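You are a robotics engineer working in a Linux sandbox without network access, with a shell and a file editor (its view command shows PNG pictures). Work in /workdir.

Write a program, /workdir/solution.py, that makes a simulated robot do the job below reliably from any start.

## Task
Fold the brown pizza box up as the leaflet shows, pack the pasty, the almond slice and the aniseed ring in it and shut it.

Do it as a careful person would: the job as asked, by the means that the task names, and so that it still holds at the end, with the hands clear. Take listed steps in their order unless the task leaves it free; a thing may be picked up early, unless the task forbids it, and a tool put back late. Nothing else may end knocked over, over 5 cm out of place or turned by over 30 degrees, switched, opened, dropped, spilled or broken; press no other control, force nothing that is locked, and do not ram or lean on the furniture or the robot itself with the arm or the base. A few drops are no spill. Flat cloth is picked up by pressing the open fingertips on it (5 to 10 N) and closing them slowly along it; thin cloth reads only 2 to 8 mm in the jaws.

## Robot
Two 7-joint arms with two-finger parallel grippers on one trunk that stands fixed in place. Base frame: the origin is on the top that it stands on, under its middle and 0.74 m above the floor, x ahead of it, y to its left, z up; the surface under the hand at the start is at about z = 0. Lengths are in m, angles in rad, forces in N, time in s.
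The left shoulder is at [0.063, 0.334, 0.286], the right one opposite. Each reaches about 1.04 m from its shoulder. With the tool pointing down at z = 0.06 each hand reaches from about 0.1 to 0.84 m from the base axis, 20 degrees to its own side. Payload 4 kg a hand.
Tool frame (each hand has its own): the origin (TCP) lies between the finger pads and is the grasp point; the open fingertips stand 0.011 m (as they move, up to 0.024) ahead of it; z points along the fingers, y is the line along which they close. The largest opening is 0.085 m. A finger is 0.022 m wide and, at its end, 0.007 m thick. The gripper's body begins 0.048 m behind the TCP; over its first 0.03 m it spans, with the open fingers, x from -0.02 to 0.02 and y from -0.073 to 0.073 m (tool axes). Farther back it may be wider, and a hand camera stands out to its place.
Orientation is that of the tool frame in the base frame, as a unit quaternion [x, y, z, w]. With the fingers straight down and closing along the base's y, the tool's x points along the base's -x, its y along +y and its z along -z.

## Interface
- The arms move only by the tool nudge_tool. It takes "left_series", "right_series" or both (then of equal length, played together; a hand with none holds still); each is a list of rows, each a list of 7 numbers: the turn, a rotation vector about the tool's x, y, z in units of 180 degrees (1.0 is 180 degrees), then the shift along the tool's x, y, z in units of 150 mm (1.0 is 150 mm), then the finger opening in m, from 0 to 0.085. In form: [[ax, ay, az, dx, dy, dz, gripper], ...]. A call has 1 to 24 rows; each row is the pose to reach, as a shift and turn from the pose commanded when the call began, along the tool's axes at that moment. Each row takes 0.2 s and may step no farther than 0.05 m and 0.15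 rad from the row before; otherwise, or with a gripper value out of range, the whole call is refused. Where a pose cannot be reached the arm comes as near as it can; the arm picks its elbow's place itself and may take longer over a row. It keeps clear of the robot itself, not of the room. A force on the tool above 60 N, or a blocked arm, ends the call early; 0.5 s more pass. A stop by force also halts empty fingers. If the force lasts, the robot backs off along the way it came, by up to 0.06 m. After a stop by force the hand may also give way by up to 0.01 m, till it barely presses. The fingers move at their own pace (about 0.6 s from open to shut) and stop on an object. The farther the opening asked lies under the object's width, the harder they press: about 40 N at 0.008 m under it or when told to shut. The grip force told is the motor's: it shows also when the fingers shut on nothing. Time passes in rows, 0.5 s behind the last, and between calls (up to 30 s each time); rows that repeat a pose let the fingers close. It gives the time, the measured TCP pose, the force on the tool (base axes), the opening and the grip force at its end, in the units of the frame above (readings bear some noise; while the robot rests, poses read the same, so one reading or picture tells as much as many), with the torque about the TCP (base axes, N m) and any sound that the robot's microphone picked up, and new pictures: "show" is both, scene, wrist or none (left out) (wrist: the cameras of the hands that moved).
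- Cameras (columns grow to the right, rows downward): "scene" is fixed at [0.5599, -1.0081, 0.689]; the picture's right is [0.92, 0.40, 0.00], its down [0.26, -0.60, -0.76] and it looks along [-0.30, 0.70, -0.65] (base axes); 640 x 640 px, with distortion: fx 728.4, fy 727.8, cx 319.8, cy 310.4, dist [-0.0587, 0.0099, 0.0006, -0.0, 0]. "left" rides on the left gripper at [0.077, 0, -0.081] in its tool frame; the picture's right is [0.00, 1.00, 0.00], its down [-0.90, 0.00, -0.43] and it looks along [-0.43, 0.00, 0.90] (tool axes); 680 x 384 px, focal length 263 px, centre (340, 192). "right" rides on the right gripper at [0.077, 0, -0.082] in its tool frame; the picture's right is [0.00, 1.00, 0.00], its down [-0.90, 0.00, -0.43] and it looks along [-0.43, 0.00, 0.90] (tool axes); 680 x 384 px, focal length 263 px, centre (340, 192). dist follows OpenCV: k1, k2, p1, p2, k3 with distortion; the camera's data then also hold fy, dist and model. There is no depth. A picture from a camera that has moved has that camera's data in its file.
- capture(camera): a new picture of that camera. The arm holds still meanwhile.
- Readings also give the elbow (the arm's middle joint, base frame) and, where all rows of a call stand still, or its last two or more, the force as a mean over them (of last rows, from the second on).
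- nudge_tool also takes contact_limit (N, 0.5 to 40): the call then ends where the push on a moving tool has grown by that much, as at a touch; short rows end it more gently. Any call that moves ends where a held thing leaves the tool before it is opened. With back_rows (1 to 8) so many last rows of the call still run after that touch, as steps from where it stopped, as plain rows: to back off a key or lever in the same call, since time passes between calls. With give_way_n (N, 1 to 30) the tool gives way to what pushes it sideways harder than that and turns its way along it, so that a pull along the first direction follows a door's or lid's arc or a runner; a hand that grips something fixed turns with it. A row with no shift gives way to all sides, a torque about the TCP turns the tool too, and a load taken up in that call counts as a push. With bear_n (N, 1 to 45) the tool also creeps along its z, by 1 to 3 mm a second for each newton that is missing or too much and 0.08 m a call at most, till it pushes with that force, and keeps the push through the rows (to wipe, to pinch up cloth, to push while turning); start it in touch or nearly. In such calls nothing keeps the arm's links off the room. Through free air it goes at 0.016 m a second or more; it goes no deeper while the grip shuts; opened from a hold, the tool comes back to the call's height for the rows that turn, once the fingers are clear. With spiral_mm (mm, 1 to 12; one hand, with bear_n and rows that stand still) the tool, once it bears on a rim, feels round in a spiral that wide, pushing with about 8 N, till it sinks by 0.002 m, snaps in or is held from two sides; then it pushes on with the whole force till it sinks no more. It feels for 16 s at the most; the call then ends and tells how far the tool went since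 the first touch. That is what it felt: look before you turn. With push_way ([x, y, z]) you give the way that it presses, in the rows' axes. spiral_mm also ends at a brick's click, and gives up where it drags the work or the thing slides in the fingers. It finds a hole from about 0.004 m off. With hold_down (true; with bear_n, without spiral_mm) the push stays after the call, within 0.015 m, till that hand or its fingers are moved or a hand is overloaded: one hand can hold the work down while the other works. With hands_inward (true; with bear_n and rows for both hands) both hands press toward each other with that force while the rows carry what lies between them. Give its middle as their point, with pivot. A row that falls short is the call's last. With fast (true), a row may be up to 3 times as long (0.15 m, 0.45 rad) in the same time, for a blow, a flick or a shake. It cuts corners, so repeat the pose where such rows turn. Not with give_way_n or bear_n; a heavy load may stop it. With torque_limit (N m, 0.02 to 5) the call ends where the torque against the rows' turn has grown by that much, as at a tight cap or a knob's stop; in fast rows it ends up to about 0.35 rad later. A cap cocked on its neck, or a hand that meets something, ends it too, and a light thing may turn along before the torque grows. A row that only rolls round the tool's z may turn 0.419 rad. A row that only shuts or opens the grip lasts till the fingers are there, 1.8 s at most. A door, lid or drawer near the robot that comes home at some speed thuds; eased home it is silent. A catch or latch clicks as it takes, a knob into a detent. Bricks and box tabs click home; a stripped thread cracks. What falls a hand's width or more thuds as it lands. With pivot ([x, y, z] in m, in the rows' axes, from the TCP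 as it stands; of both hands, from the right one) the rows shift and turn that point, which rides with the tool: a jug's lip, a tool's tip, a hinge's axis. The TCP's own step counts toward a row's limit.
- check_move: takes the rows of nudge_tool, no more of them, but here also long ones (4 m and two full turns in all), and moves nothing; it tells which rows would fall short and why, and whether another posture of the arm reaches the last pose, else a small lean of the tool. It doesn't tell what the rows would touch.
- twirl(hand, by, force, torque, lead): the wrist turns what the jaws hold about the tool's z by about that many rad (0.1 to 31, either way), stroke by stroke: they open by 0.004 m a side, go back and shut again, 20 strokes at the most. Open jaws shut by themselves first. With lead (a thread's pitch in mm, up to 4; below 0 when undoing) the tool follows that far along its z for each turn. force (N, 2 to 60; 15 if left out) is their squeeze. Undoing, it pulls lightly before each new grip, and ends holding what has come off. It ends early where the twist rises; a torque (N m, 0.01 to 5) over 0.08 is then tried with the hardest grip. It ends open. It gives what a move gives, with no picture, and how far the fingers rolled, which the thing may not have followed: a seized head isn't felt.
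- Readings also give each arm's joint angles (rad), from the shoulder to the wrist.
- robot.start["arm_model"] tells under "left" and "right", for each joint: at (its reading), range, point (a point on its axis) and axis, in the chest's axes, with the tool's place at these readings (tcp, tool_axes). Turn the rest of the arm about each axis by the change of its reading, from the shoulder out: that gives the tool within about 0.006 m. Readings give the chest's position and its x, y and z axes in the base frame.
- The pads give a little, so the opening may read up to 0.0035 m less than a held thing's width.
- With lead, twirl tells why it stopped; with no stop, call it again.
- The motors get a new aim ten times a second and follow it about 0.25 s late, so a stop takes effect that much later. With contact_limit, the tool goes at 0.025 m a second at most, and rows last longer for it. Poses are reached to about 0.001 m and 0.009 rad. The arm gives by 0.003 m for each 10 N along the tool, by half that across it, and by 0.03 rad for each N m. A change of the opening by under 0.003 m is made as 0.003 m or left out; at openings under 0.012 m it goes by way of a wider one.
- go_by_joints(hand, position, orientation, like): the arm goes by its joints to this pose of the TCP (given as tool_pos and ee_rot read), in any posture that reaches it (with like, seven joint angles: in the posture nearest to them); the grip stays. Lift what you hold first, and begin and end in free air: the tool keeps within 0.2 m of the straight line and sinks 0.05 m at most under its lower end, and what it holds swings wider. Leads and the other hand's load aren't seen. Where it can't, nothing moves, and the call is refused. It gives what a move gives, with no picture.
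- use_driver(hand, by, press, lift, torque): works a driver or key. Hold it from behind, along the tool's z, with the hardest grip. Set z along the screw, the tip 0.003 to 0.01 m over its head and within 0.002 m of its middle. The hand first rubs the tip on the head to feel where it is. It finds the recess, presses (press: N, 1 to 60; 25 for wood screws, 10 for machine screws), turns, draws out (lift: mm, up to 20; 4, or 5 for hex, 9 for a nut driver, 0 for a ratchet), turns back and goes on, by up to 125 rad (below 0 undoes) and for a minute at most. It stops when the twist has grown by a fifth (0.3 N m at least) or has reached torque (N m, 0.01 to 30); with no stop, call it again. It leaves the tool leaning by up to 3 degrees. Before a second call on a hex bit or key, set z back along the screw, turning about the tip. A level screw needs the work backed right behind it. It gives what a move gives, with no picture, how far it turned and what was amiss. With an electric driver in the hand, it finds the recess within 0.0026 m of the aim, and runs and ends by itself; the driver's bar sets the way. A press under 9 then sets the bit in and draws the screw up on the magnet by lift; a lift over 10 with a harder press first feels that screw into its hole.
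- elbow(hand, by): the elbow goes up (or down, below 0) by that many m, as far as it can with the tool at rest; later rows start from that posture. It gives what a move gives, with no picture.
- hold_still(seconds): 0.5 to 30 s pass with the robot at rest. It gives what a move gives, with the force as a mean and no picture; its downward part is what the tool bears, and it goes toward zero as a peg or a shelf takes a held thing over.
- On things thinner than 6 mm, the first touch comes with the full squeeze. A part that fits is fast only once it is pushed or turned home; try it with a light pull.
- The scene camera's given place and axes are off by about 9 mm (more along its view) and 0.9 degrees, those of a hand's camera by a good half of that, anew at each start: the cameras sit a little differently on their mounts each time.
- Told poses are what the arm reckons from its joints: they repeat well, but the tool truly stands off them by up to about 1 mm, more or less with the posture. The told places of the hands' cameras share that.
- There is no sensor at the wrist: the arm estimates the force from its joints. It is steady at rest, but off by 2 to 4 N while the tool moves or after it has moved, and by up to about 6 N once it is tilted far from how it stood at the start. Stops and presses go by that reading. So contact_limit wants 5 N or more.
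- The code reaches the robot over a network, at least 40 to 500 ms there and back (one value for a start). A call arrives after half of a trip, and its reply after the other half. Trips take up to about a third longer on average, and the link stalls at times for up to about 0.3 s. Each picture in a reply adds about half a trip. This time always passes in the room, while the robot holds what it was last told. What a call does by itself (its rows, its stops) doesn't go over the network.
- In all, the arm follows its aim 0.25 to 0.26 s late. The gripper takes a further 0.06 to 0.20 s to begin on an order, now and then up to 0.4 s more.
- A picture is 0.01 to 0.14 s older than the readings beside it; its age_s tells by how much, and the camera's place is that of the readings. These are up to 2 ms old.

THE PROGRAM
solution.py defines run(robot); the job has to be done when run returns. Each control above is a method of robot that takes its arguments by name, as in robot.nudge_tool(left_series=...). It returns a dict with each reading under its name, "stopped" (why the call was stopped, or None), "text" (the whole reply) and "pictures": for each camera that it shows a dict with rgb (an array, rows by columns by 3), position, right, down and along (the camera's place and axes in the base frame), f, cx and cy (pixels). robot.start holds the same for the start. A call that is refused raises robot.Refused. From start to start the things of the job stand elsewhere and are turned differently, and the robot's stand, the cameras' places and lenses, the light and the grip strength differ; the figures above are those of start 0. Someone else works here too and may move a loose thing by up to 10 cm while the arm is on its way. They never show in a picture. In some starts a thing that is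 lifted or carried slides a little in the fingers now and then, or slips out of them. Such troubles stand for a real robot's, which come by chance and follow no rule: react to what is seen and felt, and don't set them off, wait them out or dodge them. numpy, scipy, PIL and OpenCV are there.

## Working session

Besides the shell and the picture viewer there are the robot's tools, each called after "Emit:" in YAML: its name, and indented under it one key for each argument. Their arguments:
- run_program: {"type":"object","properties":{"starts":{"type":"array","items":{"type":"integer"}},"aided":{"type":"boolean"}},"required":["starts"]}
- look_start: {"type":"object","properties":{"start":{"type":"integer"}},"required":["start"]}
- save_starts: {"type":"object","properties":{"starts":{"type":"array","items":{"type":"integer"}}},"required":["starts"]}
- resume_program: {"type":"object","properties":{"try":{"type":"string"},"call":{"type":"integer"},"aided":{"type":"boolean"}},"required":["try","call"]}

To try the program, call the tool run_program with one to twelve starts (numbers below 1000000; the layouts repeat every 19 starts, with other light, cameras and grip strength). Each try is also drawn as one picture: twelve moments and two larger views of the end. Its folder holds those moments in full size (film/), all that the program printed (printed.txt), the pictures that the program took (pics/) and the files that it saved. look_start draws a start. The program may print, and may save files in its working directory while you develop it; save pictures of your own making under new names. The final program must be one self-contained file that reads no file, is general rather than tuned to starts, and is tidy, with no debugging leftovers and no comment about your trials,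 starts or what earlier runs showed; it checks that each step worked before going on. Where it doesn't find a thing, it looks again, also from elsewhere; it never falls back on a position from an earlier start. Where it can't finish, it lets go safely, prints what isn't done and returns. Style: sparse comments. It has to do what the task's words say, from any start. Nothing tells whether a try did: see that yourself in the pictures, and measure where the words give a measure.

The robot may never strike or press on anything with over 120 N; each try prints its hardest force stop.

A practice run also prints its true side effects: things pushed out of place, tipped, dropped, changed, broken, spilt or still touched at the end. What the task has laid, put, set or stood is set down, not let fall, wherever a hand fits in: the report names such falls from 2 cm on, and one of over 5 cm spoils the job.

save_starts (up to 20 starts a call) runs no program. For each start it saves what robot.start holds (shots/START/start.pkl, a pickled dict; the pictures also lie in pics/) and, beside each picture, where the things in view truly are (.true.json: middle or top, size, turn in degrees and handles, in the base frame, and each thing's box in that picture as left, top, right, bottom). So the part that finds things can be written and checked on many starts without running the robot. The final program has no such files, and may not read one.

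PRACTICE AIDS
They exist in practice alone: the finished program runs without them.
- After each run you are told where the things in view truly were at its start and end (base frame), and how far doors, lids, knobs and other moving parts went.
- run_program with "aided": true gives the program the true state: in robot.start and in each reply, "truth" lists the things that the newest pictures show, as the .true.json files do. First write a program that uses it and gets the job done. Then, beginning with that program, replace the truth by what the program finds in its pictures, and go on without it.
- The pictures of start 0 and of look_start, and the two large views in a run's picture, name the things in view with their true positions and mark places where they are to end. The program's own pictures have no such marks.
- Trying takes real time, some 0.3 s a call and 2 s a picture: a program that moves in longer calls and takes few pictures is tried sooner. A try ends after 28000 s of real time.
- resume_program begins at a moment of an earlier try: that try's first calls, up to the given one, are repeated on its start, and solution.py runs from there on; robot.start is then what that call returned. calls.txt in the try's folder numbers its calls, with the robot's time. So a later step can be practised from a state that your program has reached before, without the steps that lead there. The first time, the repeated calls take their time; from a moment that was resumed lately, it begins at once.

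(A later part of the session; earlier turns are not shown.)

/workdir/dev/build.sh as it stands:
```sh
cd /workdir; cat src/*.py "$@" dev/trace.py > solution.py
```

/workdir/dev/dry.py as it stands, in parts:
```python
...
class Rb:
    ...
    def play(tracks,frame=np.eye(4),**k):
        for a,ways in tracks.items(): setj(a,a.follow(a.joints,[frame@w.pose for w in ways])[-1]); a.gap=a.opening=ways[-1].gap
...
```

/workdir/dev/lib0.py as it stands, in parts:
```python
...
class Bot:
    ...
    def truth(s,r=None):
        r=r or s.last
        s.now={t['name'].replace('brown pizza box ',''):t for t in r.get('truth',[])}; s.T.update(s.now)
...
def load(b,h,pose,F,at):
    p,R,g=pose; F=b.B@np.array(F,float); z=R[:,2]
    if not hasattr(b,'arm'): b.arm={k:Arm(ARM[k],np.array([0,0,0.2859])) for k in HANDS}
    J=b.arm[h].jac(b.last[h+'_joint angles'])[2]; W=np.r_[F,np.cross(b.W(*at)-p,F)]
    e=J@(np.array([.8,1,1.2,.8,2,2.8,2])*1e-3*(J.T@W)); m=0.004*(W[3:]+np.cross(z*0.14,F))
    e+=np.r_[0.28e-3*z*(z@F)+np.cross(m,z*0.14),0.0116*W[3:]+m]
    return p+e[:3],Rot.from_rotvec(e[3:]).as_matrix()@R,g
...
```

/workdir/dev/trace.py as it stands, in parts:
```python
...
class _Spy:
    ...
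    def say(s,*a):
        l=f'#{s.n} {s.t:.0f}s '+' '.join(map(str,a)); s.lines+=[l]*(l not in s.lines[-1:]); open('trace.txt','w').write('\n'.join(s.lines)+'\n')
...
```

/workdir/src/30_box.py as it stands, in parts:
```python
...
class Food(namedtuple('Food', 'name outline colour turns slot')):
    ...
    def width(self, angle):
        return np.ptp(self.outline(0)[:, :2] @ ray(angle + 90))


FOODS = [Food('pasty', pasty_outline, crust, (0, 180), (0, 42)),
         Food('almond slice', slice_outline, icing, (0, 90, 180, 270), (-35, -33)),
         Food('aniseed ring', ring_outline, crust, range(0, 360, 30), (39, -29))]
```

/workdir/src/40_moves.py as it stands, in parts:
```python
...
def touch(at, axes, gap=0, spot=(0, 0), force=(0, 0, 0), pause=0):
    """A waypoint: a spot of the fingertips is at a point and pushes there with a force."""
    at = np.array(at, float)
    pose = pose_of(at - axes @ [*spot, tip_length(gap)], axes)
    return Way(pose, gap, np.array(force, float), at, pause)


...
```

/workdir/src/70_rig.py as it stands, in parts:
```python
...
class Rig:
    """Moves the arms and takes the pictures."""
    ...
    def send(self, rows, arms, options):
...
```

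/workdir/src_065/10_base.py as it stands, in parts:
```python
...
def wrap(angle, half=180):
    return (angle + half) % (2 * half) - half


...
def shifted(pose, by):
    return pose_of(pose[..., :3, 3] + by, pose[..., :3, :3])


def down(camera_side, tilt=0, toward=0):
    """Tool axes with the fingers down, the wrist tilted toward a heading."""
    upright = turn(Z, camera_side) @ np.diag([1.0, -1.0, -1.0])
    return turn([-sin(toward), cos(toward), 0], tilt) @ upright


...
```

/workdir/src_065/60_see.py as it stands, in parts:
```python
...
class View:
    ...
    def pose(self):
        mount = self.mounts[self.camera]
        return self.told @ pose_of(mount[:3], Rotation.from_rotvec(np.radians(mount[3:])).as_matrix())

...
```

Emit:
run_program:
  starts: [70,74,93,69,39,41,52,73]
  aided: true

```text
start 70: the program ran to its end; ended at 286 s after 96 calls; force stops 0; side effects: none; picture: runs/066_start70/film.png
truly, at the start (base frame, m): brown pizza box middle [0.275, -0.416, 0.002], turned 19.0 degrees; pasty middle [0.527, -0.6, 0.023], turned -44.0 degrees; brown pizza box inside top [0.274, -0.415, 0.003], turned 19.0 degrees; almond slice middle [0.584, -0.54, 0.023], turned -44.0 degrees; aniseed ring middle [0.643, -0.479, 0.022], turned -44.0 degrees; brown pizza box leaflet middle [0.442, -0.115, 0.133], turned -51.0 degrees; brown pizza box right front ear middle [0.411, -0.488, 0.002], turned to 0.0 degrees (shut 90.0, open 0.0); brown pizza box right side middle [0.375, -0.382, 0.002], turned to 0.0 degrees (shut 90.0, open 0.0); brown pizza box front wall middle [0.31, -0.521, 0.002], turned to -0.0 degrees (shut 90.0, open 0.0); brown pizza box wall top middle [0.318, -0.542, 0.002], turned to 0.0 degrees (shut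 90.0, open 0.0); brown pizza box inner wall middle [0.325, -0.563, 0.002], turned to 0.0 degrees (shut 90.0, open 0.0); brown pizza box right back ear middle [0.339, -0.278, 0.002], turned to 0.0 degrees (shut 90.0, open 0.0); brown pizza box left front ear middle [0.211, -0.556, 0.002], turned to 0.0 degrees (shut 90.0, open 0.0); brown pizza box back wall middle [0.239, -0.311, 0.002], turned to -0.0 degrees (shut 90.0, open 0.0); brown pizza box left side middle [0.175, -0.45, 0.002], turned to 0.0 degrees (shut 90.0, open 0.0); baking board middle [0.584, -0.54, 0.006], turned -44.0 degrees
truly, at the end (base frame, m): brown pizza box middle [0.275, -0.416, 0.002], turned 19.0 degrees; pasty middle [0.26, -0.376, 0.014], turned 19.0 degrees; brown pizza box inside top [0.274, -0.415, 0.003], turned 19.0 degrees; almond slice middle [0.263, -0.454, 0.014], turned 18.0 degrees; aniseed ring middle [0.326, -0.43, 0.013], turned -53.0 degrees; brown pizza box right front ear middle [0.411, -0.488, 0.002], turned to 0.0 degrees (shut 90.0, open 0.0); brown pizza box right side middle [0.375, -0.382, 0.002], turned to 0.0 degrees (shut 90.0, open 0.0); brown pizza box front wall middle [0.31, -0.521, 0.002], turned to 0.0 degrees (shut 90.0, open 0.0); brown pizza box wall top middle [0.318, -0.542, 0.002], turned to 0.0 degrees (shut 90.0, open 0.0); brown pizza box inner wall middle [0.325, -0.563, 0.002], turned to 0.0 degrees (shut 90.0, open 0.0); brown pizza box leaflet middle [0.442, -0.115, 0.133], turned -51.0 degrees; brown pizza box right back ear middle [0.339, -0.278, 0.002], turned to 0.0 degrees (shut 90.0, open 0.0); brown pizza box left front ear middle [0.211, -0.556, 0.002], turned to 0.0 degrees (shut 90.0, open 0.0); brown pizza box back wall middle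 [0.239, -0.311, 0.002], turned to 0.0 degrees (shut 90.0, open 0.0); brown pizza box left side middle [0.175, -0.45, 0.002], turned to 0.0 degrees (shut 90.0, open 0.0); baking board middle [0.584, -0.54, 0.006], turned -44.0 degrees
truly, parts that move: brown pizza box right front ear turns from 90 (shut) to 0 (open) degrees: 0 at the start, 0 to 0 on the way, 0 at the end; brown pizza box right side turns from 90 (shut) to 0 (open) degrees: 0 at the start, 0 to 0 on the way, 0 at the end; brown pizza box front wall turns from 90 (shut) to 0 (open) degrees: -0 at the start, -0 to -0 on the way, 0 at the end; brown pizza box wall top turns from 90 (shut) to 0 (open) degrees: 0 at the start, 0 to 0 on the way, 0 at the end; brown pizza box inner wall turns from 90 (shut) to 0 (open) degrees: 0 at the start, 0 to 0 on the way, 0 at the end; brown pizza box right back ear turns from 90 (shut) to 0 (open) degrees: 0 at the start, 0 to 0 on the way, 0 at the end; brown pizza box left front ear turns from 90 (shut) to 0 (open) degrees: 0 at the start, 0 to 0 on the way, 0 at the end; brown pizza box back wall turns from 90 (shut) to 0 (open) degrees: -0 at the start, -0 to -0 on the way, 0 at the end

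start 74: the program ran to its end; ended at 740 s after 202 calls; force stops 0; side effects: none; picture: runs/066_start74/film.png
truly, at the start (base frame, m): brown pizza box middle [0.06, -0.16, 0.002], turned -5.0 degrees; pasty middle [0.356, -0.493, 0.023], turned 82.0 degrees; brown pizza box inside top [0.06, -0.158, 0.003], turned -5.0 degrees; almond slice middle [0.273, -0.482, 0.023], turned 82.0 degrees; aniseed ring middle [0.189, -0.471, 0.022], turned 82.0 degrees; brown pizza box leaflet middle [0.412, -0.047, 0.133], turned -89.0 degrees; brown pizza box right back ear middle [0.174, -0.059, 0.002], turned to 0.0 degrees (shut 90.0, open 0.0); brown pizza box right lid wing middle [0.175, 0.05, 0.002], turned to 0.0 degrees (shut 90.0, open 0.0); baking board middle [0.273, -0.482, 0.006], turned 82.0 degrees; brown pizza box right side middle [0.165, -0.169, 0.002], turned to 0.0 degrees (shut 90.0, open 0.0); brown pizza box back wall middle [0.069, -0.049, 0.002], turned to -0.0 degrees (shut 90.0, open 0.0); brown pizza box lid middle [0.078, 0.056, 0.002], turned to 0.0 degrees (shut 90.0, open 0.0); brown pizza box right front ear middle [0.156, -0.28, 0.002], turned to 0.0 degrees (shut 90.0, open 0.0); brown pizza box lid flap middle [0.087, 0.157, 0.002], turned to 0.0 degrees (shut 90.0, open 0.0)
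truly, at the end (base frame, m): brown pizza box middle [0.06, -0.16, 0.002], turned -5.0 degrees; pasty middle [0.356, -0.493, 0.023], turned 82.0 degrees; brown pizza box inside top [0.06, -0.158, 0.003], turned -5.0 degrees; almond slice middle [0.022, -0.188, 0.014], turned -5.0 degrees; aniseed ring middle [0.096, -0.191, 0.013], turned -16.0 degrees; brown pizza box leaflet middle [0.412, -0.047, 0.133], turned -89.0 degrees; baking board middle [0.273, -0.482, 0.006], turned 82.0 degrees; brown pizza box right lid wing middle [0.175, 0.05, 0.002], turned to 0.0 degrees (shut 90.0, open 0.0); brown pizza box right back ear middle [0.174, -0.059, 0.002], turned to 0.0 degrees (shut 90.0, open 0.0); brown pizza box lid middle [0.078, 0.056, 0.002], turned to -0.0 degrees (shut 90.0, open 0.0); brown pizza box lid flap middle [0.087, 0.157, 0.002], turned to 0.0 degrees (shut 90.0, open 0.0); brown pizza box back wall middle [0.069, -0.049, 0.002], turned to 0.0 degrees (shut 90.0, open 0.0)
truly, parts that move: brown pizza box right back ear turns from 90 (shut) to 0 (open) degrees: 0 at the start, 0 to 0 on the way, 0 at the end; brown pizza box right lid wing turns from 90 (shut) to 0 (open) degrees: 0 at the start, 0 to 0 on the way, 0 at the end; brown pizza box right side turns from 90 (shut) to 0 (open) degrees: 0 at the start, 0 to 0 on the way, 0 at the end; brown pizza box back wall turns from 90 (shut) to 0 (open) degrees: -0 at the start, -0 to -0 on the way, 0 at the end; brown pizza box lid turns from 90 (shut) to 0 (open) degrees: 0 at the start, 0 to 0 on the way, -0 at the end; brown pizza box right front ear turns from 90 (shut) to 0 (open) degrees: 0 at the start, 0 to 0 on the way, 0 at the end; brown pizza box lid flap turns from 90 (shut) to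 0 (open) degrees: 0 at the start, 0 to 0 on the way, 0 at the end; brown pizza box left back ear turns from 90 (shut) to 0 (open) degrees: 0 at the start, 0 to 0 on the way, 0 at the end

start 93: the program ran to its end; ended at 803 s after 202 calls; force stops 0; side effects: none; picture: runs/066_start93/film.png
truly, at the start (base frame, m): brown pizza box middle [0.06, -0.16, 0.002], turned -5.0 degrees; pasty middle [0.356, -0.493, 0.023], turned 82.0 degrees; almond slice middle [0.273, -0.482, 0.023], turned 82.0 degrees; aniseed ring middle [0.189, -0.471, 0.022], turned 82.0 degrees; brown pizza box leaflet middle [0.412, -0.047, 0.133], turned -89.0 degrees; baking board middle [0.273, -0.482, 0.006], turned 82.0 degrees
truly, at the end (base frame, m): brown pizza box middle [0.06, -0.16, 0.002], turned -5.0 degrees; pasty middle [0.356, -0.493, 0.023], turned 82.0 degrees; brown pizza box inside top [0.06, -0.158, 0.003], turned -5.0 degrees; almond slice middle [0.02, -0.189, 0.014], turned -5.0 degrees; aniseed ring middle [0.093, -0.19, 0.013], turned -8.0 degrees; brown pizza box leaflet middle [0.412, -0.047, 0.133], turned -89.0 degrees; baking board middle [0.273, -0.482, 0.006], turned 82.0 degrees; brown pizza box right lid wing middle [0.175, 0.05, 0.002], turned to 0.0 degrees (shut 90.0, open 0.0); brown pizza box right back ear middle [0.174, -0.059, 0.002], turned to 0.0 degrees (shut 90.0, open 0.0); brown pizza box lid flap middle [0.087, 0.157, 0.002], turned to 0.0 degrees (shut 90.0, open 0.0); brown pizza box lid middle [0.078, 0.056, 0.002], turned to -0.0 degrees (shut 90.0, open 0.0)
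truly, parts that move: brown pizza box right lid wing turns from 90 (shut) to 0 (open) degrees: 0 at the start, 0 to 0 on the way, 0 at the end; brown pizza box right back ear turns from 90 (shut) to 0 (open) degrees: 0 at the start, 0 to 0 on the way, 0 at the end; brown pizza box lid flap turns from 90 (shut) to 0 (open) degrees: 0 at the start, 0 to 0 on the way, 0 at the end; brown pizza box lid turns from 90 (shut) to 0 (open) degrees: 0 at the start, 0 to 0 on the way, -0 at the end; brown pizza box left back ear turns from 90 (shut) to 0 (open) degrees: 0 at the start, 0 to 0 on the way, 0 at the end; brown pizza box back wall turns from 90 (shut) to 0 (open) degrees: -0 at the start, -0 to -0 on the way, 0 at the end; brown pizza box left side turns from 90 (shut) to 0 (open) degrees: 0 at the start, 0 to 0 on the way, 0 at the end; brown pizza box left lid wing turns from 90 (shut) to 0 (open) degrees: 0 at the start, 0 to 0 on the way, 0 at the end

start 69: the program ran to its end; ended at 305 s after 110 calls; force stops 0; side effects: bake pasty broken; picture: runs/066_start69/film.png
truly, at the start (base frame, m): brown pizza box middle [0.313, -0.437, 0.002], turned 66.0 degrees; pasty middle [0.52, -0.545, 0.023], turned 160.0 degrees; brown pizza box inside top [0.311, -0.437, 0.003], turned 66.0 degrees; almond slice middle [0.492, -0.623, 0.023], turned 160.0 degrees; aniseed ring middle [0.463, -0.703, 0.022], turned 160.0 degrees; brown pizza box inner wall middle [0.455, -0.5, 0.002], turned to 0.0 degrees (shut 90.0, open 0.0); brown pizza box wall top middle [0.435, -0.491, 0.002], turned to 0.0 degrees (shut 90.0, open 0.0); brown pizza box front wall middle [0.414, -0.482, 0.002], turned to -0.0 degrees (shut 90.0, open 0.0);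 baking board middle [0.492, -0.623, 0.006], turned 160.0 degrees; brown pizza box left front ear middle [0.373, -0.579, 0.002], turned to 0.0 degrees (shut 90.0, open 0.0); brown pizza box right front ear middle [0.457, -0.386, 0.002], turned to 0.0 degrees (shut 90.0, open 0.0); brown pizza box leaflet middle [0.591, -0.23, 0.133], turned -54.0 degrees; brown pizza box left side middle [0.27, -0.534, 0.002], turned to 0.0 degrees (shut 90.0, open 0.0); brown pizza box right side middle [0.355, -0.341, 0.002], turned to 0.0 degrees (shut 90.0, open 0.0); brown pizza box right back ear middle [0.254, -0.297, 0.002], turned to 0.0 degrees (shut 90.0, open 0.0); brown pizza box right lid wing middle [0.151, -0.261, 0.002], turned to 0.0 degrees (shut 90.0, open 0.0)
truly, at the end (base frame, m): brown pizza box middle [0.313, -0.437, 0.002], turned 66.0 degrees; pasty middle [0.272, -0.42, 0.014], turned 67.0 degrees; brown pizza box inside top [0.311, -0.437, 0.003], turned 66.0 degrees; almond slice middle [0.328, -0.481, 0.014], turned -113.0 degrees; aniseed ring middle [0.355, -0.413, 0.013], turned 170.0 degrees; brown pizza box front wall middle [0.414, -0.482, 0.002], turned to 0.0 degrees (shut 90.0, open 0.0); brown pizza box wall top middle [0.435, -0.491, 0.002], turned to -0.0 degrees (shut 90.0, open 0.0); brown pizza box left side middle [0.27, -0.534, 0.002], turned to 0.0 degrees (shut 90.0, open 0.0); brown pizza box left front ear middle [0.373, -0.579, 0.002], turned to -0.0 degrees (shut 90.0, open 0.0); brown pizza box inner wall middle [0.455, -0.499, 0.002], turned to 0.0 degrees (shut 90.0, open 0.0); brown pizza box right side middle [0.355, -0.34, 0.002], turned to -0.0 degrees (shut 90.0, open 0.0); brown pizza box right front ear middle [0.457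, -0.385, 0.002], turned to 0.0 degrees (shut 90.0, open 0.0); brown pizza box back wall middle [0.211, -0.393, 0.002], turned to 0.0 degrees (shut 90.0, open 0.0); brown pizza box left back ear middle [0.17, -0.49, 0.002], turned to 0.0 degrees (shut 90.0, open 0.0); baking board middle [0.492, -0.623, 0.006], turned 160.0 degrees; brown pizza box right back ear middle [0.254, -0.297, 0.002], turned to 0.0 degrees (shut 90.0, open 0.0)
truly, parts that move: brown pizza box inner wall turns from 90 (shut) to 0 (open) degrees: 0 at the start, 0 to 0 on the way, 0 at the end; brown pizza box wall top turns from 90 (shut) to 0 (open) degrees: 0 at the start, 0 to 0 on the way, -0 at the end; brown pizza box front wall turns from 90 (shut) to 0 (open) degrees: -0 at the start, -0 to -0 on the way, 0 at the end; brown pizza box left front ear turns from 90 (shut) to 0 (open) degrees: 0 at the start, 0 to 0 on the way, -0 at the end; brown pizza box right front ear turns from 90 (shut) to 0 (open) degrees: 0 at the start, 0 to 0 on the way, 0 at the end; brown pizza box left side turns from 90 (shut) to 0 (open) degrees: 0 at the start, 0 to 0 on the way, 0 at the end; brown pizza box right side turns from 90 (shut) to 0 (open) degrees: 0 at the start, 0 to 0 on the way, -0 at the end; brown pizza box right back ear turns from 90 (shut) to 0 (open) degrees: 0 at the start, 0 to 0 on the way, 0 at the end

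start 39: the program ran to its end; ended at 271 s after 109 calls; force stops 0; side effects: none; picture: runs/066_start39/film.png
truly, at the start (base frame, m): brown pizza box middle [0.345, -0.419, 0.002], turned 17.0 degrees; pasty middle [0.609, -0.513, 0.023], turned 137.0 degrees; brown pizza box inside top [0.344, -0.417, 0.003], turned 17.0 degrees; almond slice middle [0.553, -0.574, 0.023], turned 137.0 degrees; aniseed ring middle [0.495, -0.637, 0.022], turned 137.0 degrees; brown pizza box leaflet middle [0.563, -0.186, 0.133], turned -50.0 degrees; baking board middle [0.553, -0.574, 0.006], turned 137.0 degrees; brown pizza box right front ear middle [0.478, -0.494, 0.002], turned to 0.0 degrees (shut 90.0, open 0.0); brown pizza box inner wall middle [0.391, -0.567, 0.002], turned to 0.0 degrees (shut 90.0, open 0.0); brown pizza box wall top middle [0.384, -0.546, 0.002], turned to 0.0 degrees (shut 90.0, open 0.0); brown pizza box front wall middle [0.377, -0.525, 0.002], turned to -0.0 degrees (shut 90.0, open 0.0); brown pizza box right lid wing middle [0.372, -0.181, 0.002], turned to 0.0 degrees (shut 90.0, open 0.0); brown pizza box right side middle [0.446, -0.387, 0.002], turned to 0.0 degrees (shut 90.0, open 0.0); brown pizza box left front ear middle [0.277, -0.557, 0.002], turned to 0.0 degrees (shut 90.0, open 0.0); brown pizza box right back ear middle [0.413, -0.283, 0.002], turned to 0.0 degrees (shut 90.0, open 0.0); brown pizza box lid flap middle [0.251, -0.116, 0.002], turned to 0.0 degrees (shut 90.0, open 0.0)
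truly, at the end (base frame, m): brown pizza box middle [0.345, -0.419, 0.002], turned 17.0 degrees; pasty middle [0.33, -0.379, 0.014], turned -163.0 degrees; brown pizza box inside top [0.344, -0.417, 0.003], turned 17.0 degrees; almond slice middle [0.321, -0.46, 0.014], turned -163.0 degrees; aniseed ring middle [0.392, -0.434, 0.013], turned -162.0 degrees; brown pizza box front wall middle [0.377, -0.525, 0.002], turned to 0.0 degrees (shut 90.0, open 0.0); brown pizza box wall top middle [0.384, -0.546, 0.002], turned to -0.0 degrees (shut 90.0, open 0.0); brown pizza box inner wall middle [0.391, -0.567, 0.002], turned to 0.0 degrees (shut 90.0, open 0.0); brown pizza box left front ear middle [0.277, -0.557, 0.002], turned to 0.0 degrees (shut 90.0, open 0.0); brown pizza box left side middle [0.244, -0.45, 0.002], turned to 0.0 degrees (shut 90.0, open 0.0); brown pizza box right front ear middle [0.478, -0.494, 0.002], turned to -0.0 degrees (shut 90.0, open 0.0); brown pizza box right side middle [0.446, -0.387, 0.002], turned to 0.0 degrees (shut 90.0, open 0.0); brown pizza box back wall middle [0.312, -0.313, 0.002], turned to 0.0 degrees (shut 90.0, open 0.0); brown pizza box left back ear middle [0.211, -0.345, 0.002], turned to 0.0 degrees (shut 90.0, open 0.0); brown pizza box lid flap middle [0.251, -0.116, 0.002], turned to 0.0 degrees (shut 90.0, open 0.0); baking board middle [0.553, -0.574, 0.006], turned 137.0 degrees
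truly, parts that move: brown pizza box right front ear turns from 90 (shut) to 0 (open) degrees: 0 at the start, 0 to 0 on the way, -0 at the end; brown pizza box inner wall turns from 90 (shut) to 0 (open) degrees: 0 at the start, 0 to 0 on the way, 0 at the end; brown pizza box wall top turns from 90 (shut) to 0 (open) degrees: 0 at the start, 0 to 0 on the way, -0 at the end; brown pizza box front wall turns from 90 (shut) to 0 (open) degrees: -0 at the start, -0 to -0 on the way, 0 at the end; brown pizza box right lid wing turns from 90 (shut) to 0 (open) degrees: 0 at the start, 0 to 0 on the way, 0 at the end; brown pizza box right side turns from 90 (shut) to 0 (open) degrees: 0 at the start, 0 to 0 on the way, 0 at the end; brown pizza box left front ear turns from 90 (shut) to 0 (open) degrees: 0 at the start, 0 to 0 on the way, 0 at the end; brown pizza box right back ear turns from 90 (shut) to 0 (open) degrees: 0 at the start, 0 to 0 on the way, 0 at the end

start 41: the program ran to its end; ended at 292 s after 99 calls; force stops 0; side effects: none; picture: runs/066_start41/film.png
truly, at the start (base frame, m): brown pizza box middle [0.291, -0.461, 0.002], turned 33.0 degrees; pasty middle [0.532, -0.587, 0.023], turned -30.0 degrees; brown pizza box inside top [0.29, -0.46, 0.003], turned 33.0 degrees; almond slice middle [0.573, -0.514, 0.023], turned -30.0 degrees; aniseed ring middle [0.615, -0.44, 0.022], turned -30.0 degrees; brown pizza box leaflet middle [0.451, -0.109, 0.133], turned -34.0 degrees; brown pizza box right front ear middle [0.44, -0.498, 0.002], turned to 0.0 degrees (shut 90.0, open 0.0); brown pizza box wall top middle [0.363, -0.573, 0.002], turned to 0.0 degrees (shut 90.0, open 0.0); brown pizza box front wall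 middle [0.351, -0.555, 0.002], turned to -0.0 degrees (shut 90.0, open 0.0); brown pizza box inner wall middle [0.375, -0.592, 0.002], turned to 0.0 degrees (shut 90.0, open 0.0); brown pizza box right side middle [0.38, -0.404, 0.002], turned to 0.0 degrees (shut 90.0, open 0.0); baking board middle [0.573, -0.514, 0.006], turned -30.0 degrees; brown pizza box left front ear middle [0.263, -0.612, 0.002], turned to 0.0 degrees (shut 90.0, open 0.0); brown pizza box left side middle [0.202, -0.519, 0.002], turned to 0.0 degrees (shut 90.0, open 0.0); brown pizza box right back ear middle [0.32, -0.312, 0.002], turned to 0.0 degrees (shut 90.0, open 0.0); brown pizza box back wall middle [0.231, -0.368, 0.002], turned to -0.0 degrees (shut 90.0, open 0.0)
truly, at the end (base frame, m): brown pizza box middle [0.291, -0.461, 0.002], turned 33.0 degrees; pasty middle [0.266, -0.426, 0.014], turned 34.0 degrees; brown pizza box inside top [0.29, -0.46, 0.003], turned 33.0 degrees; almond slice middle [0.28, -0.507, 0.014], turned 33.0 degrees; aniseed ring middle [0.341, -0.464, 0.013], turned -42.0 degrees; brown pizza box front wall middle [0.351, -0.555, 0.002], turned to 0.0 degrees (shut 90.0, open 0.0); brown pizza box right side middle [0.38, -0.404, 0.002], turned to 0.0 degrees (shut 90.0, open 0.0); brown pizza box right front ear middle [0.44, -0.498, 0.002], turned to 0.0 degrees (shut 90.0, open 0.0); brown pizza box wall top middle [0.363, -0.573, 0.002], turned to -0.0 degrees (shut 90.0, open 0.0); brown pizza box inner wall middle [0.375, -0.592, 0.002], turned to -0.0 degrees (shut 90.0, open 0.0); brown pizza box leaflet middle [0.451, -0.109, 0.133], turned -34.0 degrees; brown pizza box left side middle [0.202, -0.519, 0.002], turned to 0.0 degrees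 (shut 90.0, open 0.0); brown pizza box left front ear middle [0.263, -0.612, 0.002], turned to 0.0 degrees (shut 90.0, open 0.0); brown pizza box back wall middle [0.231, -0.368, 0.002], turned to 0.0 degrees (shut 90.0, open 0.0); brown pizza box right back ear middle [0.32, -0.312, 0.002], turned to 0.0 degrees (shut 90.0, open 0.0); baking board middle [0.573, -0.514, 0.006], turned -30.0 degrees
truly, parts that move: brown pizza box right front ear turns from 90 (shut) to 0 (open) degrees: 0 at the start, 0 to 0 on the way, 0 at the end; brown pizza box wall top turns from 90 (shut) to 0 (open) degrees: 0 at the start, 0 to 0 on the way, -0 at the end; brown pizza box front wall turns from 90 (shut) to 0 (open) degrees: -0 at the start, -0 to -0 on the way, 0 at the end; brown pizza box inner wall turns from 90 (shut) to 0 (open) degrees: 0 at the start, 0 to 0 on the way, -0 at the end; brown pizza box right side turns from 90 (shut) to 0 (open) degrees: 0 at the start, 0 to 0 on the way, 0 at the end; brown pizza box left front ear turns from 90 (shut) to 0 (open) degrees: 0 at the start, 0 to 0 on the way, 0 at the end; brown pizza box left side turns from 90 (shut) to 0 (open) degrees: 0 at the start, 0 to 0 on the way, 0 at the end; brown pizza box right back ear turns from 90 (shut) to 0 (open) degrees: 0 at the start, 0 to 0 on the way, 0 at the end

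start 52: the program ran to its end; ended at 314 s after 98 calls; force stops 0; side effects: none; picture: runs/066_start52/film.png
truly, at the start (base frame, m): brown pizza box middle [0.269, -0.413, 0.002], turned 25.0 degrees; pasty middle [0.454, -0.612, 0.023], turned -34.0 degrees; brown pizza box inside top [0.269, -0.411, 0.003], turned 25.0 degrees; almond slice middle [0.501, -0.543, 0.023], turned -34.0 degrees; aniseed ring middle [0.548, -0.472, 0.022], turned -34.0 degrees; brown pizza box leaflet middle [0.518, -0.118, 0.133], turned -34.0 degrees; brown pizza box wall top middle [0.326, -0.533, 0.002], turned to 0.0 degrees (shut 90.0, open 0.0); brown pizza box inner wall middle [0.335, -0.553, 0.002], turned to 0.0 degrees (shut 90.0, open 0.0); brown pizza box front wall middle [0.316, -0.513, 0.002], turned to -0.0 degrees (shut 90.0, open 0.0); brown pizza box right front ear middle [0.412, -0.469, 0.002], turned to 0.0 degrees (shut 90.0, open 0.0); brown pizza box left front ear middle [0.221, -0.559, 0.002], turned to 0.0 degrees (shut 90.0, open 0.0); baking board middle [0.501, -0.543, 0.006], turned -34.0 degrees; brown pizza box right side middle [0.365, -0.368, 0.002], turned to 0.0 degrees (shut 90.0, open 0.0); brown pizza box left side middle [0.174, -0.458, 0.002], turned to 0.0 degrees (shut 90.0, open 0.0); brown pizza box back wall middle [0.222, -0.312, 0.002], turned to -0.0 degrees (shut 90.0, open 0.0); brown pizza box right back ear middle [0.318, -0.268, 0.002], turned to 0.0 degrees (shut 90.0, open 0.0)
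truly, at the end (base frame, m): brown pizza box middle [0.269, -0.413, 0.002], turned 25.0 degrees; pasty middle [0.252, -0.375, 0.014], turned 25.0 degrees; brown pizza box inside top [0.269, -0.411, 0.003], turned 25.0 degrees; almond slice middle [0.251, -0.458, 0.014], turned 25.0 degrees; aniseed ring middle [0.319, -0.423, 0.013], turned -47.0 degrees; brown pizza box front wall middle [0.316, -0.513, 0.002], turned to 0.0 degrees (shut 90.0, open 0.0); brown pizza box wall top middle [0.326, -0.533, 0.002], turned to -0.0 degrees (shut 90.0, open 0.0); brown pizza box inner wall middle [0.335, -0.553, 0.002], turned to -0.0 degrees (shut 90.0, open 0.0); brown pizza box right front ear middle [0.412, -0.469, 0.002], turned to 0.0 degrees (shut 90.0, open 0.0); brown pizza box left front ear middle [0.221, -0.559, 0.002], turned to 0.0 degrees (shut 90.0, open 0.0); brown pizza box right side middle [0.365, -0.368, 0.002], turned to 0.0 degrees (shut 90.0, open 0.0); baking board middle [0.501, -0.543, 0.006], turned -34.0 degrees; brown pizza box left side middle [0.174, -0.458, 0.002], turned to 0.0 degrees (shut 90.0, open 0.0); brown pizza box leaflet middle [0.518, -0.118, 0.133], turned -34.0 degrees; brown pizza box back wall middle [0.222, -0.312, 0.002], turned to 0.0 degrees (shut 90.0, open 0.0); brown pizza box right back ear middle [0.318, -0.268, 0.002], turned to 0.0 degrees (shut 90.0, open 0.0)
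truly, parts that move: brown pizza box wall top turns from 90 (shut) to 0 (open) degrees: 0 at the start, 0 to 0 on the way, -0 at the end; brown pizza box inner wall turns from 90 (shut) to 0 (open) degrees: 0 at the start, 0 to 0 on the way, -0 at the end; brown pizza box front wall turns from 90 (shut) to 0 (open) degrees: -0 at the start, -0 to -0 on the way, 0 at the end; brown pizza box right front ear turns from 90 (shut) to 0 (open) degrees: 0 at the start, 0 to 0 on the way, 0 at the end; brown pizza box left front ear turns from 90 (shut) to 0 (open) degrees: 0 at the start, 0 to 0 on the way, 0 at the end; brown pizza box right side turns from 90 (shut) to 0 (open) degrees: 0 at the start, 0 to 0 on the way, 0 at the end; brown pizza box left side turns from 90 (shut) to 0 (open) degrees: 0 at the start, 0 to 0 on the way, 0 at the end; brown pizza box back wall turns from 90 (shut) to 0 (open) degrees: -0 at the start, -0 to -0 on the way, 0 at the end

start 73: the program ran to its end; ended at 300 s after 103 calls; force stops 0; side effects: bake ring broken; picture: runs/066_start73/film.png
truly, at the start (base frame, m): brown pizza box middle [0.189, -0.168, 0.002], turned 20.0 degrees; pasty middle [0.276, -0.525, 0.023], turned -41.0 degrees; brown pizza box inside top [0.188, -0.166, 0.003], turned 20.0 degrees; almond slice middle [0.331, -0.462, 0.023], turned -41.0 degrees; aniseed ring middle [0.387, -0.398, 0.022], turned -41.0 degrees; brown pizza box leaflet middle [0.442, -0.05, 0.133], turned -55.0 degrees; baking board middle [0.331, -0.462, 0.006], turned -41.0 degrees; brown pizza box right side middle [0.288, -0.132, 0.002], turned to 0.0 degrees (shut 90.0, open 0.0); brown pizza box right back ear middle [0.25, -0.029, 0.002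], turned to 0.0 degrees (shut 90.0, open 0.0); brown pizza box right front ear middle [0.326, -0.237, 0.002], turned to 0.0 degrees (shut 90.0, open 0.0); brown pizza box inner wall middle [0.241, -0.314, 0.002], turned to 0.0 degrees (shut 90.0, open 0.0); brown pizza box wall top middle [0.234, -0.293, 0.002], turned to 0.0 degrees (shut 90.0, open 0.0)
truly, at the end (base frame, m): brown pizza box middle [0.189, -0.168, 0.002], turned 20.0 degrees; pasty middle [0.176, -0.126, 0.014], turned 18.0 degrees; brown pizza box inside top [0.188, -0.166, 0.003], turned 20.0 degrees; almond slice middle [0.167, -0.209, 0.014], turned 20.0 degrees; aniseed ring middle [0.239, -0.18, 0.013], turned 6.0 degrees; brown pizza box leaflet middle [0.442, -0.05, 0.133], turned -55.0 degrees; baking board middle [0.331, -0.462, 0.006], turned -41.0 degrees; brown pizza box right lid wing middle [0.205, 0.071, 0.002], turned to 0.0 degrees (shut 90.0, open 0.0); brown pizza box right back ear middle [0.25, -0.029, 0.002], turned to 0.0 degrees (shut 90.0, open 0.0); brown pizza box inner wall middle [0.241, -0.314, 0.002], turned to -0.0 degrees (shut 90.0, open 0.0); brown pizza box wall top middle [0.234, -0.293, 0.002], turned to -0.0 degrees (shut 90.0, open 0.0); brown pizza box right front ear middle [0.326, -0.237, 0.002], turned to 0.0 degrees (shut 90.0, open 0.0); brown pizza box lid middle [0.115, 0.036, 0.002], turned to -0.0 degrees (shut 90.0, open 0.0); brown pizza box front wall middle [0.226, -0.272, 0.002], turned to 0.0 degrees (shut 90.0, open 0.0); brown pizza box lid flap middle [0.081, 0.131, 0.002], turned to 0.0 degrees (shut 90.0, open 0.0)
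truly, parts that move: brown pizza box right side turns from 90 (shut) to 0 (open) degrees: 0 at the start, 0 to 0 on the way, 0 at the end; brown pizza box right back ear turns from 90 (shut) to 0 (open) degrees: 0 at the start, 0 to 0 on the way, 0 at the end; brown pizza box right front ear turns from 90 (shut) to 0 (open) degrees: 0 at the start, 0 to 0 on the way, 0 at the end; brown pizza box inner wall turns from 90 (shut) to 0 (open) degrees: 0 at the start, 0 to 0 on the way, -0 at the end; brown pizza box wall top turns from 90 (shut) to 0 (open) degrees: 0 at the start, 0 to 0 on the way, -0 at the end; brown pizza box right lid wing turns from 90 (shut) to 0 (open) degrees: 0 at the start, 0 to 0 on the way, 0 at the end; brown pizza box lid turns from 90 (shut) to 0 (open) degrees: 0 at the start, 0 to 0 on the way, -0 at the end; brown pizza box lid flap turns from 90 (shut) to 0 (open) degrees: 0 at the start, 0 to 0 on the way, 0 at the end
```

```bash
cd /workdir; for s in 69 73 39; do echo == $s; grep -v SURVEY runs/066_start$s/trace.txt | cut -c1-210; done; for s in 70 41 52 74 93; do echo == $s; grep "MODE\|PUT\|EXC\|!" runs/066_start$s/trace.txt | cut -c1-170 | head -8; done
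```

```text
== 69
#23 86s   look right 290 pas1.70e[-1.2  3. ] alm2.00e[0.3 1.1] ani1.81e[0.2 0.8]
#26 95s MODE 1 [ 444.4 -515.5   70.4] pas1.83e[0.3 0.8]
#33 114s    grip 35.5 3.9
#38 123s PUT {'name': 'pasty', 'centre': [0.443, -0.518, 0.014], 'size': [0.084, 0.037, 0.022], 'yaw': 72.0, 'tilt': 0, 'foot_top_z': [0.003, 0.025], 'n': 38}
#38 123s PACK
#38 123s   look right 290 pas1.99e[0.7 1.2] alm1.29e[-0.2 -1.2] alm1.23e[0.1 2.2] ani0.87
#41 127s   look right 290 ani1.84e[0.9 0.8] pas1.87e[-0.1  2.2]
#53 168s   ! stopped in row 10 (right hand): the held thing left the tool; the commanded pose is now the measured one
#56 174s   ! stopped in row 8 (right hand): the held thing left the tool; the commanded pose is now the measured one
#59 182s    grip 27.7 6.4
#64 190s   look right 290 pas1.92e[-0.1  0.6] alm0.53 alm0.52 ani0.81
#67 193s   look right 290 alm2.00e[-0.4  0.4] ani1.81e[-0.1 -0.1] alm1.46e[2.6 0.4]
#76 225s    grip 36.5 4.6
#81 235s   look right 290 alm2.00e[-0.9  1. ] ani0.78
#84 239s   look right 290 ani1.82e[0.2 1.1] ani1.64e[0.5 0.1]
#94 274s   ! stopped in row 9 (right hand): the held thing left the tool; the commanded pose is now the measured one
#96 278s   ! stopped in row 10 (right hand): the held thing left the tool; the commanded pose is now the measured one
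#98 282s   ! stopped in row 9 (right hand): the held thing left the tool; the commanded pose is now the measured one
#99 282s    grip 48.4 2.5
#104 292s   look right 290 ani1.96e[0.9 1.2]
#107 295s DONE dict_values([array([-1.5, 44.8,  0.8]), array([ -34.8,  -30.1, -180.4]), array([  39.3,  -29.1, -231.5])])
== 73
#23 94s   look right 290 pas1.77e[-0.8 -0. ] alm2.00e[ 0.7 -0.1] ani1.79e[ 0.2 -0.2]
#26 103s MODE 0 [ 335.2 -351.6  -41.9] ani1.69e[ 1.9 -0.7]
#33 128s    grip 50.9 2.9
#38 136s PUT {'name': 'aniseed ring', 'centre': [0.332, -0.349, 0.017], 'size': [0.054, 0.051, 0.02], 'yaw': -54.0, 'tilt': 22, 'foot_top_z': [-0.005, 0.038], 'n': 38}
#38 136s PACK
#38 136s   look right 290 pas0.69 alm0.88 alm0.85 ani1.91e[0.4 0.3]
#41 140s   look right 290 pas1.75e[-1.1  0.6] alm2.00e[ 0.4 -0.4] pas1.83e[0.4 1.6]
#50 167s    grip 35.5 6.9
#56 181s   look right 290 pas1.94e[-1.7 -0.3] alm0.47 alm0.46 ani0.81
#59 185s   look right 290 alm2.00e[ 0.5 -4. ] alm2.00e[0.5 1.9] ani1.90e[ 1.  -0.7] alm1.65e[ 2.7 -2.3]
#68 216s    grip 36.5 3.1
#73 226s   look right 290 alm2.00e[0.1 0.3] ani0.84
#76 230s   look right 290 ani1.87e[ 1.  -0.3] ani1.91e[-0.7  1.1]
#87 263s   ! stopped in row 10 (left hand): the held thing left the tool; the commanded pose is now the measured one
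#90 269s   ! stopped in row 9 (left hand): the held thing left the tool; the commanded pose is now the measured one
#92 274s    grip 47.2 2.3
#97 283s   look right 290 ani1.90e[-1.3 -0.1]
#100 293s DONE dict_values([array([ 0. , 43.7, -0.6]), array([ -34.7,  -31.4, -179.5]), array([  41.4,  -28.5, -198.7])])
== 39
#25 93s   look right 290 pas1.85e[ 3.2 -1.7] alm2.00e[0.5 0.3] ani1.83e[1.1 0.7]
#28 101s MODE 4 [ 439.2 -583.   -43.1] ani1.68e[1.6 0.7]
#35 123s   ! stopped in row 10 (right hand): the held thing left the tool; the commanded pose is now the measured one
#36 124s   ! stopped in row 1 (right hand): the held thing left the tool; the commanded pose is now the measured one
#37 126s   ! stopped in row 1 (right hand): the held thing left the tool; the commanded pose is now the measured one
#38 126s    grip 50.9 2.7
#43 134s PUT {'name': 'aniseed ring', 'centre': [0.436, -0.581, 0.016], 'size': [0.054, 0.051, 0.02], 'yaw': 126.0, 'tilt': 10, 'foot_top_z': [0.0, 0.032], 'n': 43}
#43 134s PACK
#43 134s   look right 290 pas0.74 alm1.52e[2.6 2. ] alm1.46e[-1.4  1. ] ani1.87e[1.7 1.9]
#46 137s   look right 290 pas1.82e[ 2.9 -1.1] pas1.80e[ 1.6 -2.1]
#55 161s   ! stopped in row 9 (right hand): the held thing left the tool; the commanded pose is now the measured one
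#57 165s   ! stopped in row 9 (right hand): the held thing left the tool; the commanded pose is now the measured one
#59 169s   ! stopped in row 10 (right hand): the held thing left the tool; the commanded pose is now the measured one
#61 173s    grip 33.4 4.1
#66 182s   look right 290 pas1.98e[0.7 1. ] alm0.37 alm0.37 ani0.82
#69 186s   look right 290 alm1.50e[2.6 1.4] alm1.42e[-0.9 -0.1] ani1.87e[2.  0.9] alm1.44e[ 1.1 -0.1]
#78 212s    grip 36.5 2.9
#83 221s   look right 290 alm1.97e[-0.5  0.7] ani0.83
#86 224s   look right 290 ani1.92e[0.1 0.6] ani1.93e[0.4 1.6]
#97 254s   ! stopped in row 9 (right hand): the held thing left the tool; the commanded pose is now the measured one
#98 254s    grip 48.8 2.5
#103 262s   look right 290 ani1.95e[0.2 0.8]
#106 266s DONE dict_values([array([  -1.4,   43.1, -180.2]), array([ -35.1,  -31.5, -179.8]), array([ 41.1, -27.8,  37.6])])
== 70
#28 108s MODE 0 [ 593.5 -431.3  -43.9] ani1.18e[ 4.1 -1. ]
#32 120s   EXC in carry Failed('the aniseed ring has moved')
#34 124s PUT {'name': 'aniseed ring', 'centre': [0.615, -0.49, 0.022], 'size': [0.054, 0.051, 0.02], 'yaw': -41.0, 'tilt': 0, 'foot_top_z': [0.012, 0.032], 'n': 34}
#82 255s   ! stopped in row 10 (right hand): the held thing left the tool; the commanded pose is now the measured one
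== 41
#29 112s MODE 2 [ 513.6 -480.2    0.2] alm1.51e[ 1.8 -2.2]
#41 141s PUT {'name': 'almond slice', 'centre': [0.512, -0.479, 0.02], 'size': [0.07, 0.038, 0.022], 'yaw': 2.0, 'tilt': 14, 'foot_top_z': [0.0, 0.04], 'n': 41}
== 52
#28 115s MODE 3 [ 473.4 -586.8  -34.1] pas1.74e[ 1.6 -2.4]
#40 147s PUT {'name': 'pasty', 'centre': [0.473, -0.586, 0.023], 'size': [0.084, 0.037, 0.022], 'yaw': -35.0, 'tilt': 0, 'foot_top_z': [0.012, 0.034], 'n': 40}
== 74
#28 108s MODE 0 [ 198.6 -402.5  442.2] ani1.79e[ 0.3 -0.4]
#43 146s PUT {'name': 'aniseed ring', 'centre': [0.199, -0.398, 0.017], 'size': [0.054, 0.051, 0.02], 'yaw': 76.0, 'tilt': 21, 'foot_top_z': [-0.004, 0.037], 'n': 43}
#50 165s   EXC in carry Failed('there is no room to carry the pasty')
#61 203s   EXC in carry Failed('there is no room to carry the pasty')
#104 333s   ! stopped in row 10 (left hand): the held thing left the tool; the commanded pose is now the measured one
#118 366s   EXC in carry Failed('there is no room to carry the pasty')
#127 404s   EXC in carry Failed('there is no room to carry the pasty')
#136 440s   EXC in carry Failed('there is no room to carry the pasty')
== 93
#28 115s MODE 0 [ 195.7 -404.5  263.1] ani1.50e[-4.2 -8.1]
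#41 156s PUT {'name': 'aniseed ring', 'centre': [0.196, -0.402, 0.018], 'size': [0.054, 0.051, 0.02], 'yaw': 98.0, 'tilt': 25, 'foot_top_z': [-0.006, 0.041], 'n': 41}
#48 181s   EXC in carry Failed('there is no room to carry the pasty')
#59 222s   EXC in carry Failed('there is no room to carry the pasty')
#118 409s   EXC in carry Failed('there is no room to carry the pasty')
#127 449s   EXC in carry Failed('there is no room to carry the pasty')
#136 488s   EXC in carry Failed('there is no room to carry the pasty')
#145 527s   EXC in carry Failed('there is no room to carry the pasty')
```

```bash
cd /workdir && cat > dev/probes2.py <<'E'
import pickle,glob,sys,numpy as np
for run in sorted(sum((glob.glob('/workdir/runs/'+g) for g in sys.argv[1:]),[])):
    log,_=pickle.load(open(run+'/log.pkl','rb')); out=''; last=-5
    for l in log:
        for h in('left','right'):
            s=l['kw'].get(h+'_series')
            if s and len(s) in(6,7,8,9,10) and abs(s[0][6]-s[-1][6]-.005)<1e-6 and np.abs(np.array(s)[:,:6]).max()<1e-6:
                out+=(f" |#{l['n']}" if l['n']>last+3 else '')+f" {s[-1][6]*1e3:.1f}>{l[h+'_finger_gap']*1e3:.1f}/{l[h+'_finger_force']:.1f}"+'!'*bool(l['stopped']); last=l['n']
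    print(run[-11:],out[:420])
E
python dev/probes2.py '066_*'
```

```text
066_start39  |#35 50.9>52.9/2.5! |#55 35.5>36.1/0.7! 34.6>35.7/1.7! 33.9>35.2/1.8! 33.4>34.5/4.1 |#78 36.5>37.5/2.9 |#95 50.9>51.3/0.0 49.6>50.4/1.2 48.8>49.9/3.1!
066_start41  |#36 36.5>37.6/3.2 |#51 35.5>35.9/1.7 34.9>35.9/2.7 |#69 36.5>39.3/5.6 |#86 50.9>51.7/0.9 50.0>50.8/4.1
066_start52  |#35 35.5>36.4/3.6 |#50 35.5>36.4/1.2 34.7>36.0/4.1 |#68 36.5>37.6/3.8 |#85 50.9>51.2/0.1 49.7>49.6/4.8
066_start69  |#33 35.5>36.3/3.9 |#50 35.5>36.0/0.1 34.3>33.9/0.0 33.0>33.6/1.0 32.1>32.4/0.0! 30.9>31.2/0.1 29.7>29.7/0.0! 28.4>29.1/1.3 27.7>28.5/6.4 |#76 36.5>37.5/4.6 |#93 50.9>51.9/1.9 50.4>50.4/0.9! 49.3>49.5/0.2! 48.4>50.7/0.1!
066_start70  |#45 35.5>36.4/2.4 |#62 68.5>70.0/1.6 67.8>69.2/3.7 |#81 50.9>51.2/0.0 49.6>50.4/1.4! 48.8>50.0/2.8
066_start73  |#33 50.9>52.4/2.9 |#50 35.5>35.7/6.9 |#68 36.5>37.6/3.1 |#86 50.9>52.1/1.8 50.3>50.5/0.0! 49.1>49.8/0.9 48.1>47.9/0.1! 47.2>47.9/2.3
066_start74  |#37 50.9>52.0/0.8 49.9>51.5/2.9 |#80 36.5>37.6/3.0 |#104 50.9>52.0/2.2!
066_start93  |#36 50.9>51.6/4.9 |#79 36.5>37.7/3.6 |#103 50.9>51.1/0.1 49.7>50.4/0.8 48.7>49.7/3.0
```

```bash
cd /workdir && cat > dev/x9.py <<'E'


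def run(robot):
    rig=Rig(robot); arm=rig.arms[1]
    T={t['name']:t for t in robot.start['truth']}
    for food in FOODS[::-2]:
        t=T[food.name]; c=np.array(t['centre'])*1e3
        cur=np.degrees(np.arctan2(arm.pose[1,0],arm.pose[0,0]))
        yaw=cur+wrap(t['yaw']-cur,90); w=food.width(0)
        hand=lambda z,g:touch((*c[:2],z),down(yaw),w)._replace(gap=g)
        rig.play({arm:[hand(120,70),hand(15,70)]})
        def probe(gaps):
            r=rig.send([{arm:(arm.aim,g)} for g in gaps],[arm],{})
            return f"{gaps[-1]:.1f}>{arm.opening:.1f}/{arm.squeeze:.1f}"+'!'*bool(r['stopped'])
        W=w-0.3 if food.name=='pasty' else 51.8
        out=[]
        for rnd in range(7):
            for s in 'ABCD':
                g=W-(0.5 if s=='A' else 1.3)
                st=3.1 if s=='B' else 5
                o=probe([g+6]*4+list(g+np.arange(5.5,0,-0.5))+[g]*5 if s=='D' else [g+st]*4+[g]*6)
                f=arm.squeeze
                if s=='A' and f>0.5 and rnd<4:
                    a=arm.aim
                    r=rig.send([{arm:(shifted(a,z*Z),g)} for z in (5,10,10,10,10,10)],[arm],{})
                    r2=robot.capture(camera='right') if 0 else r
                    o+=f"[up {arm.squeeze:.1f} z{robot.truth.get(food.name,{}).get('centre',[0,0,0])[2]*1e3:.0f}{'!'*bool(r['stopped'])}]"
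                    rig.send([{arm:(a,g)}]*2,[arm],{})
                    if arm.aim is not a: rig.send([{arm:(a,g)}]*2,[arm],{})
                out.append(s+o)
                e=g+f/2.5 if f>0.35 else g-0.2
                if s!='D' or f<0.35: W=e if e<W-0.65 else 0.7*W+0.3*min(e,W+0.6)
        robot.say(food.name,' '.join(out))
        rig.play({arm:[hand(15,70)._replace(pause=0.6),hand(100,70)]})
E
sh dev/build.sh dev/x9.py
```

```text
(no output)
```

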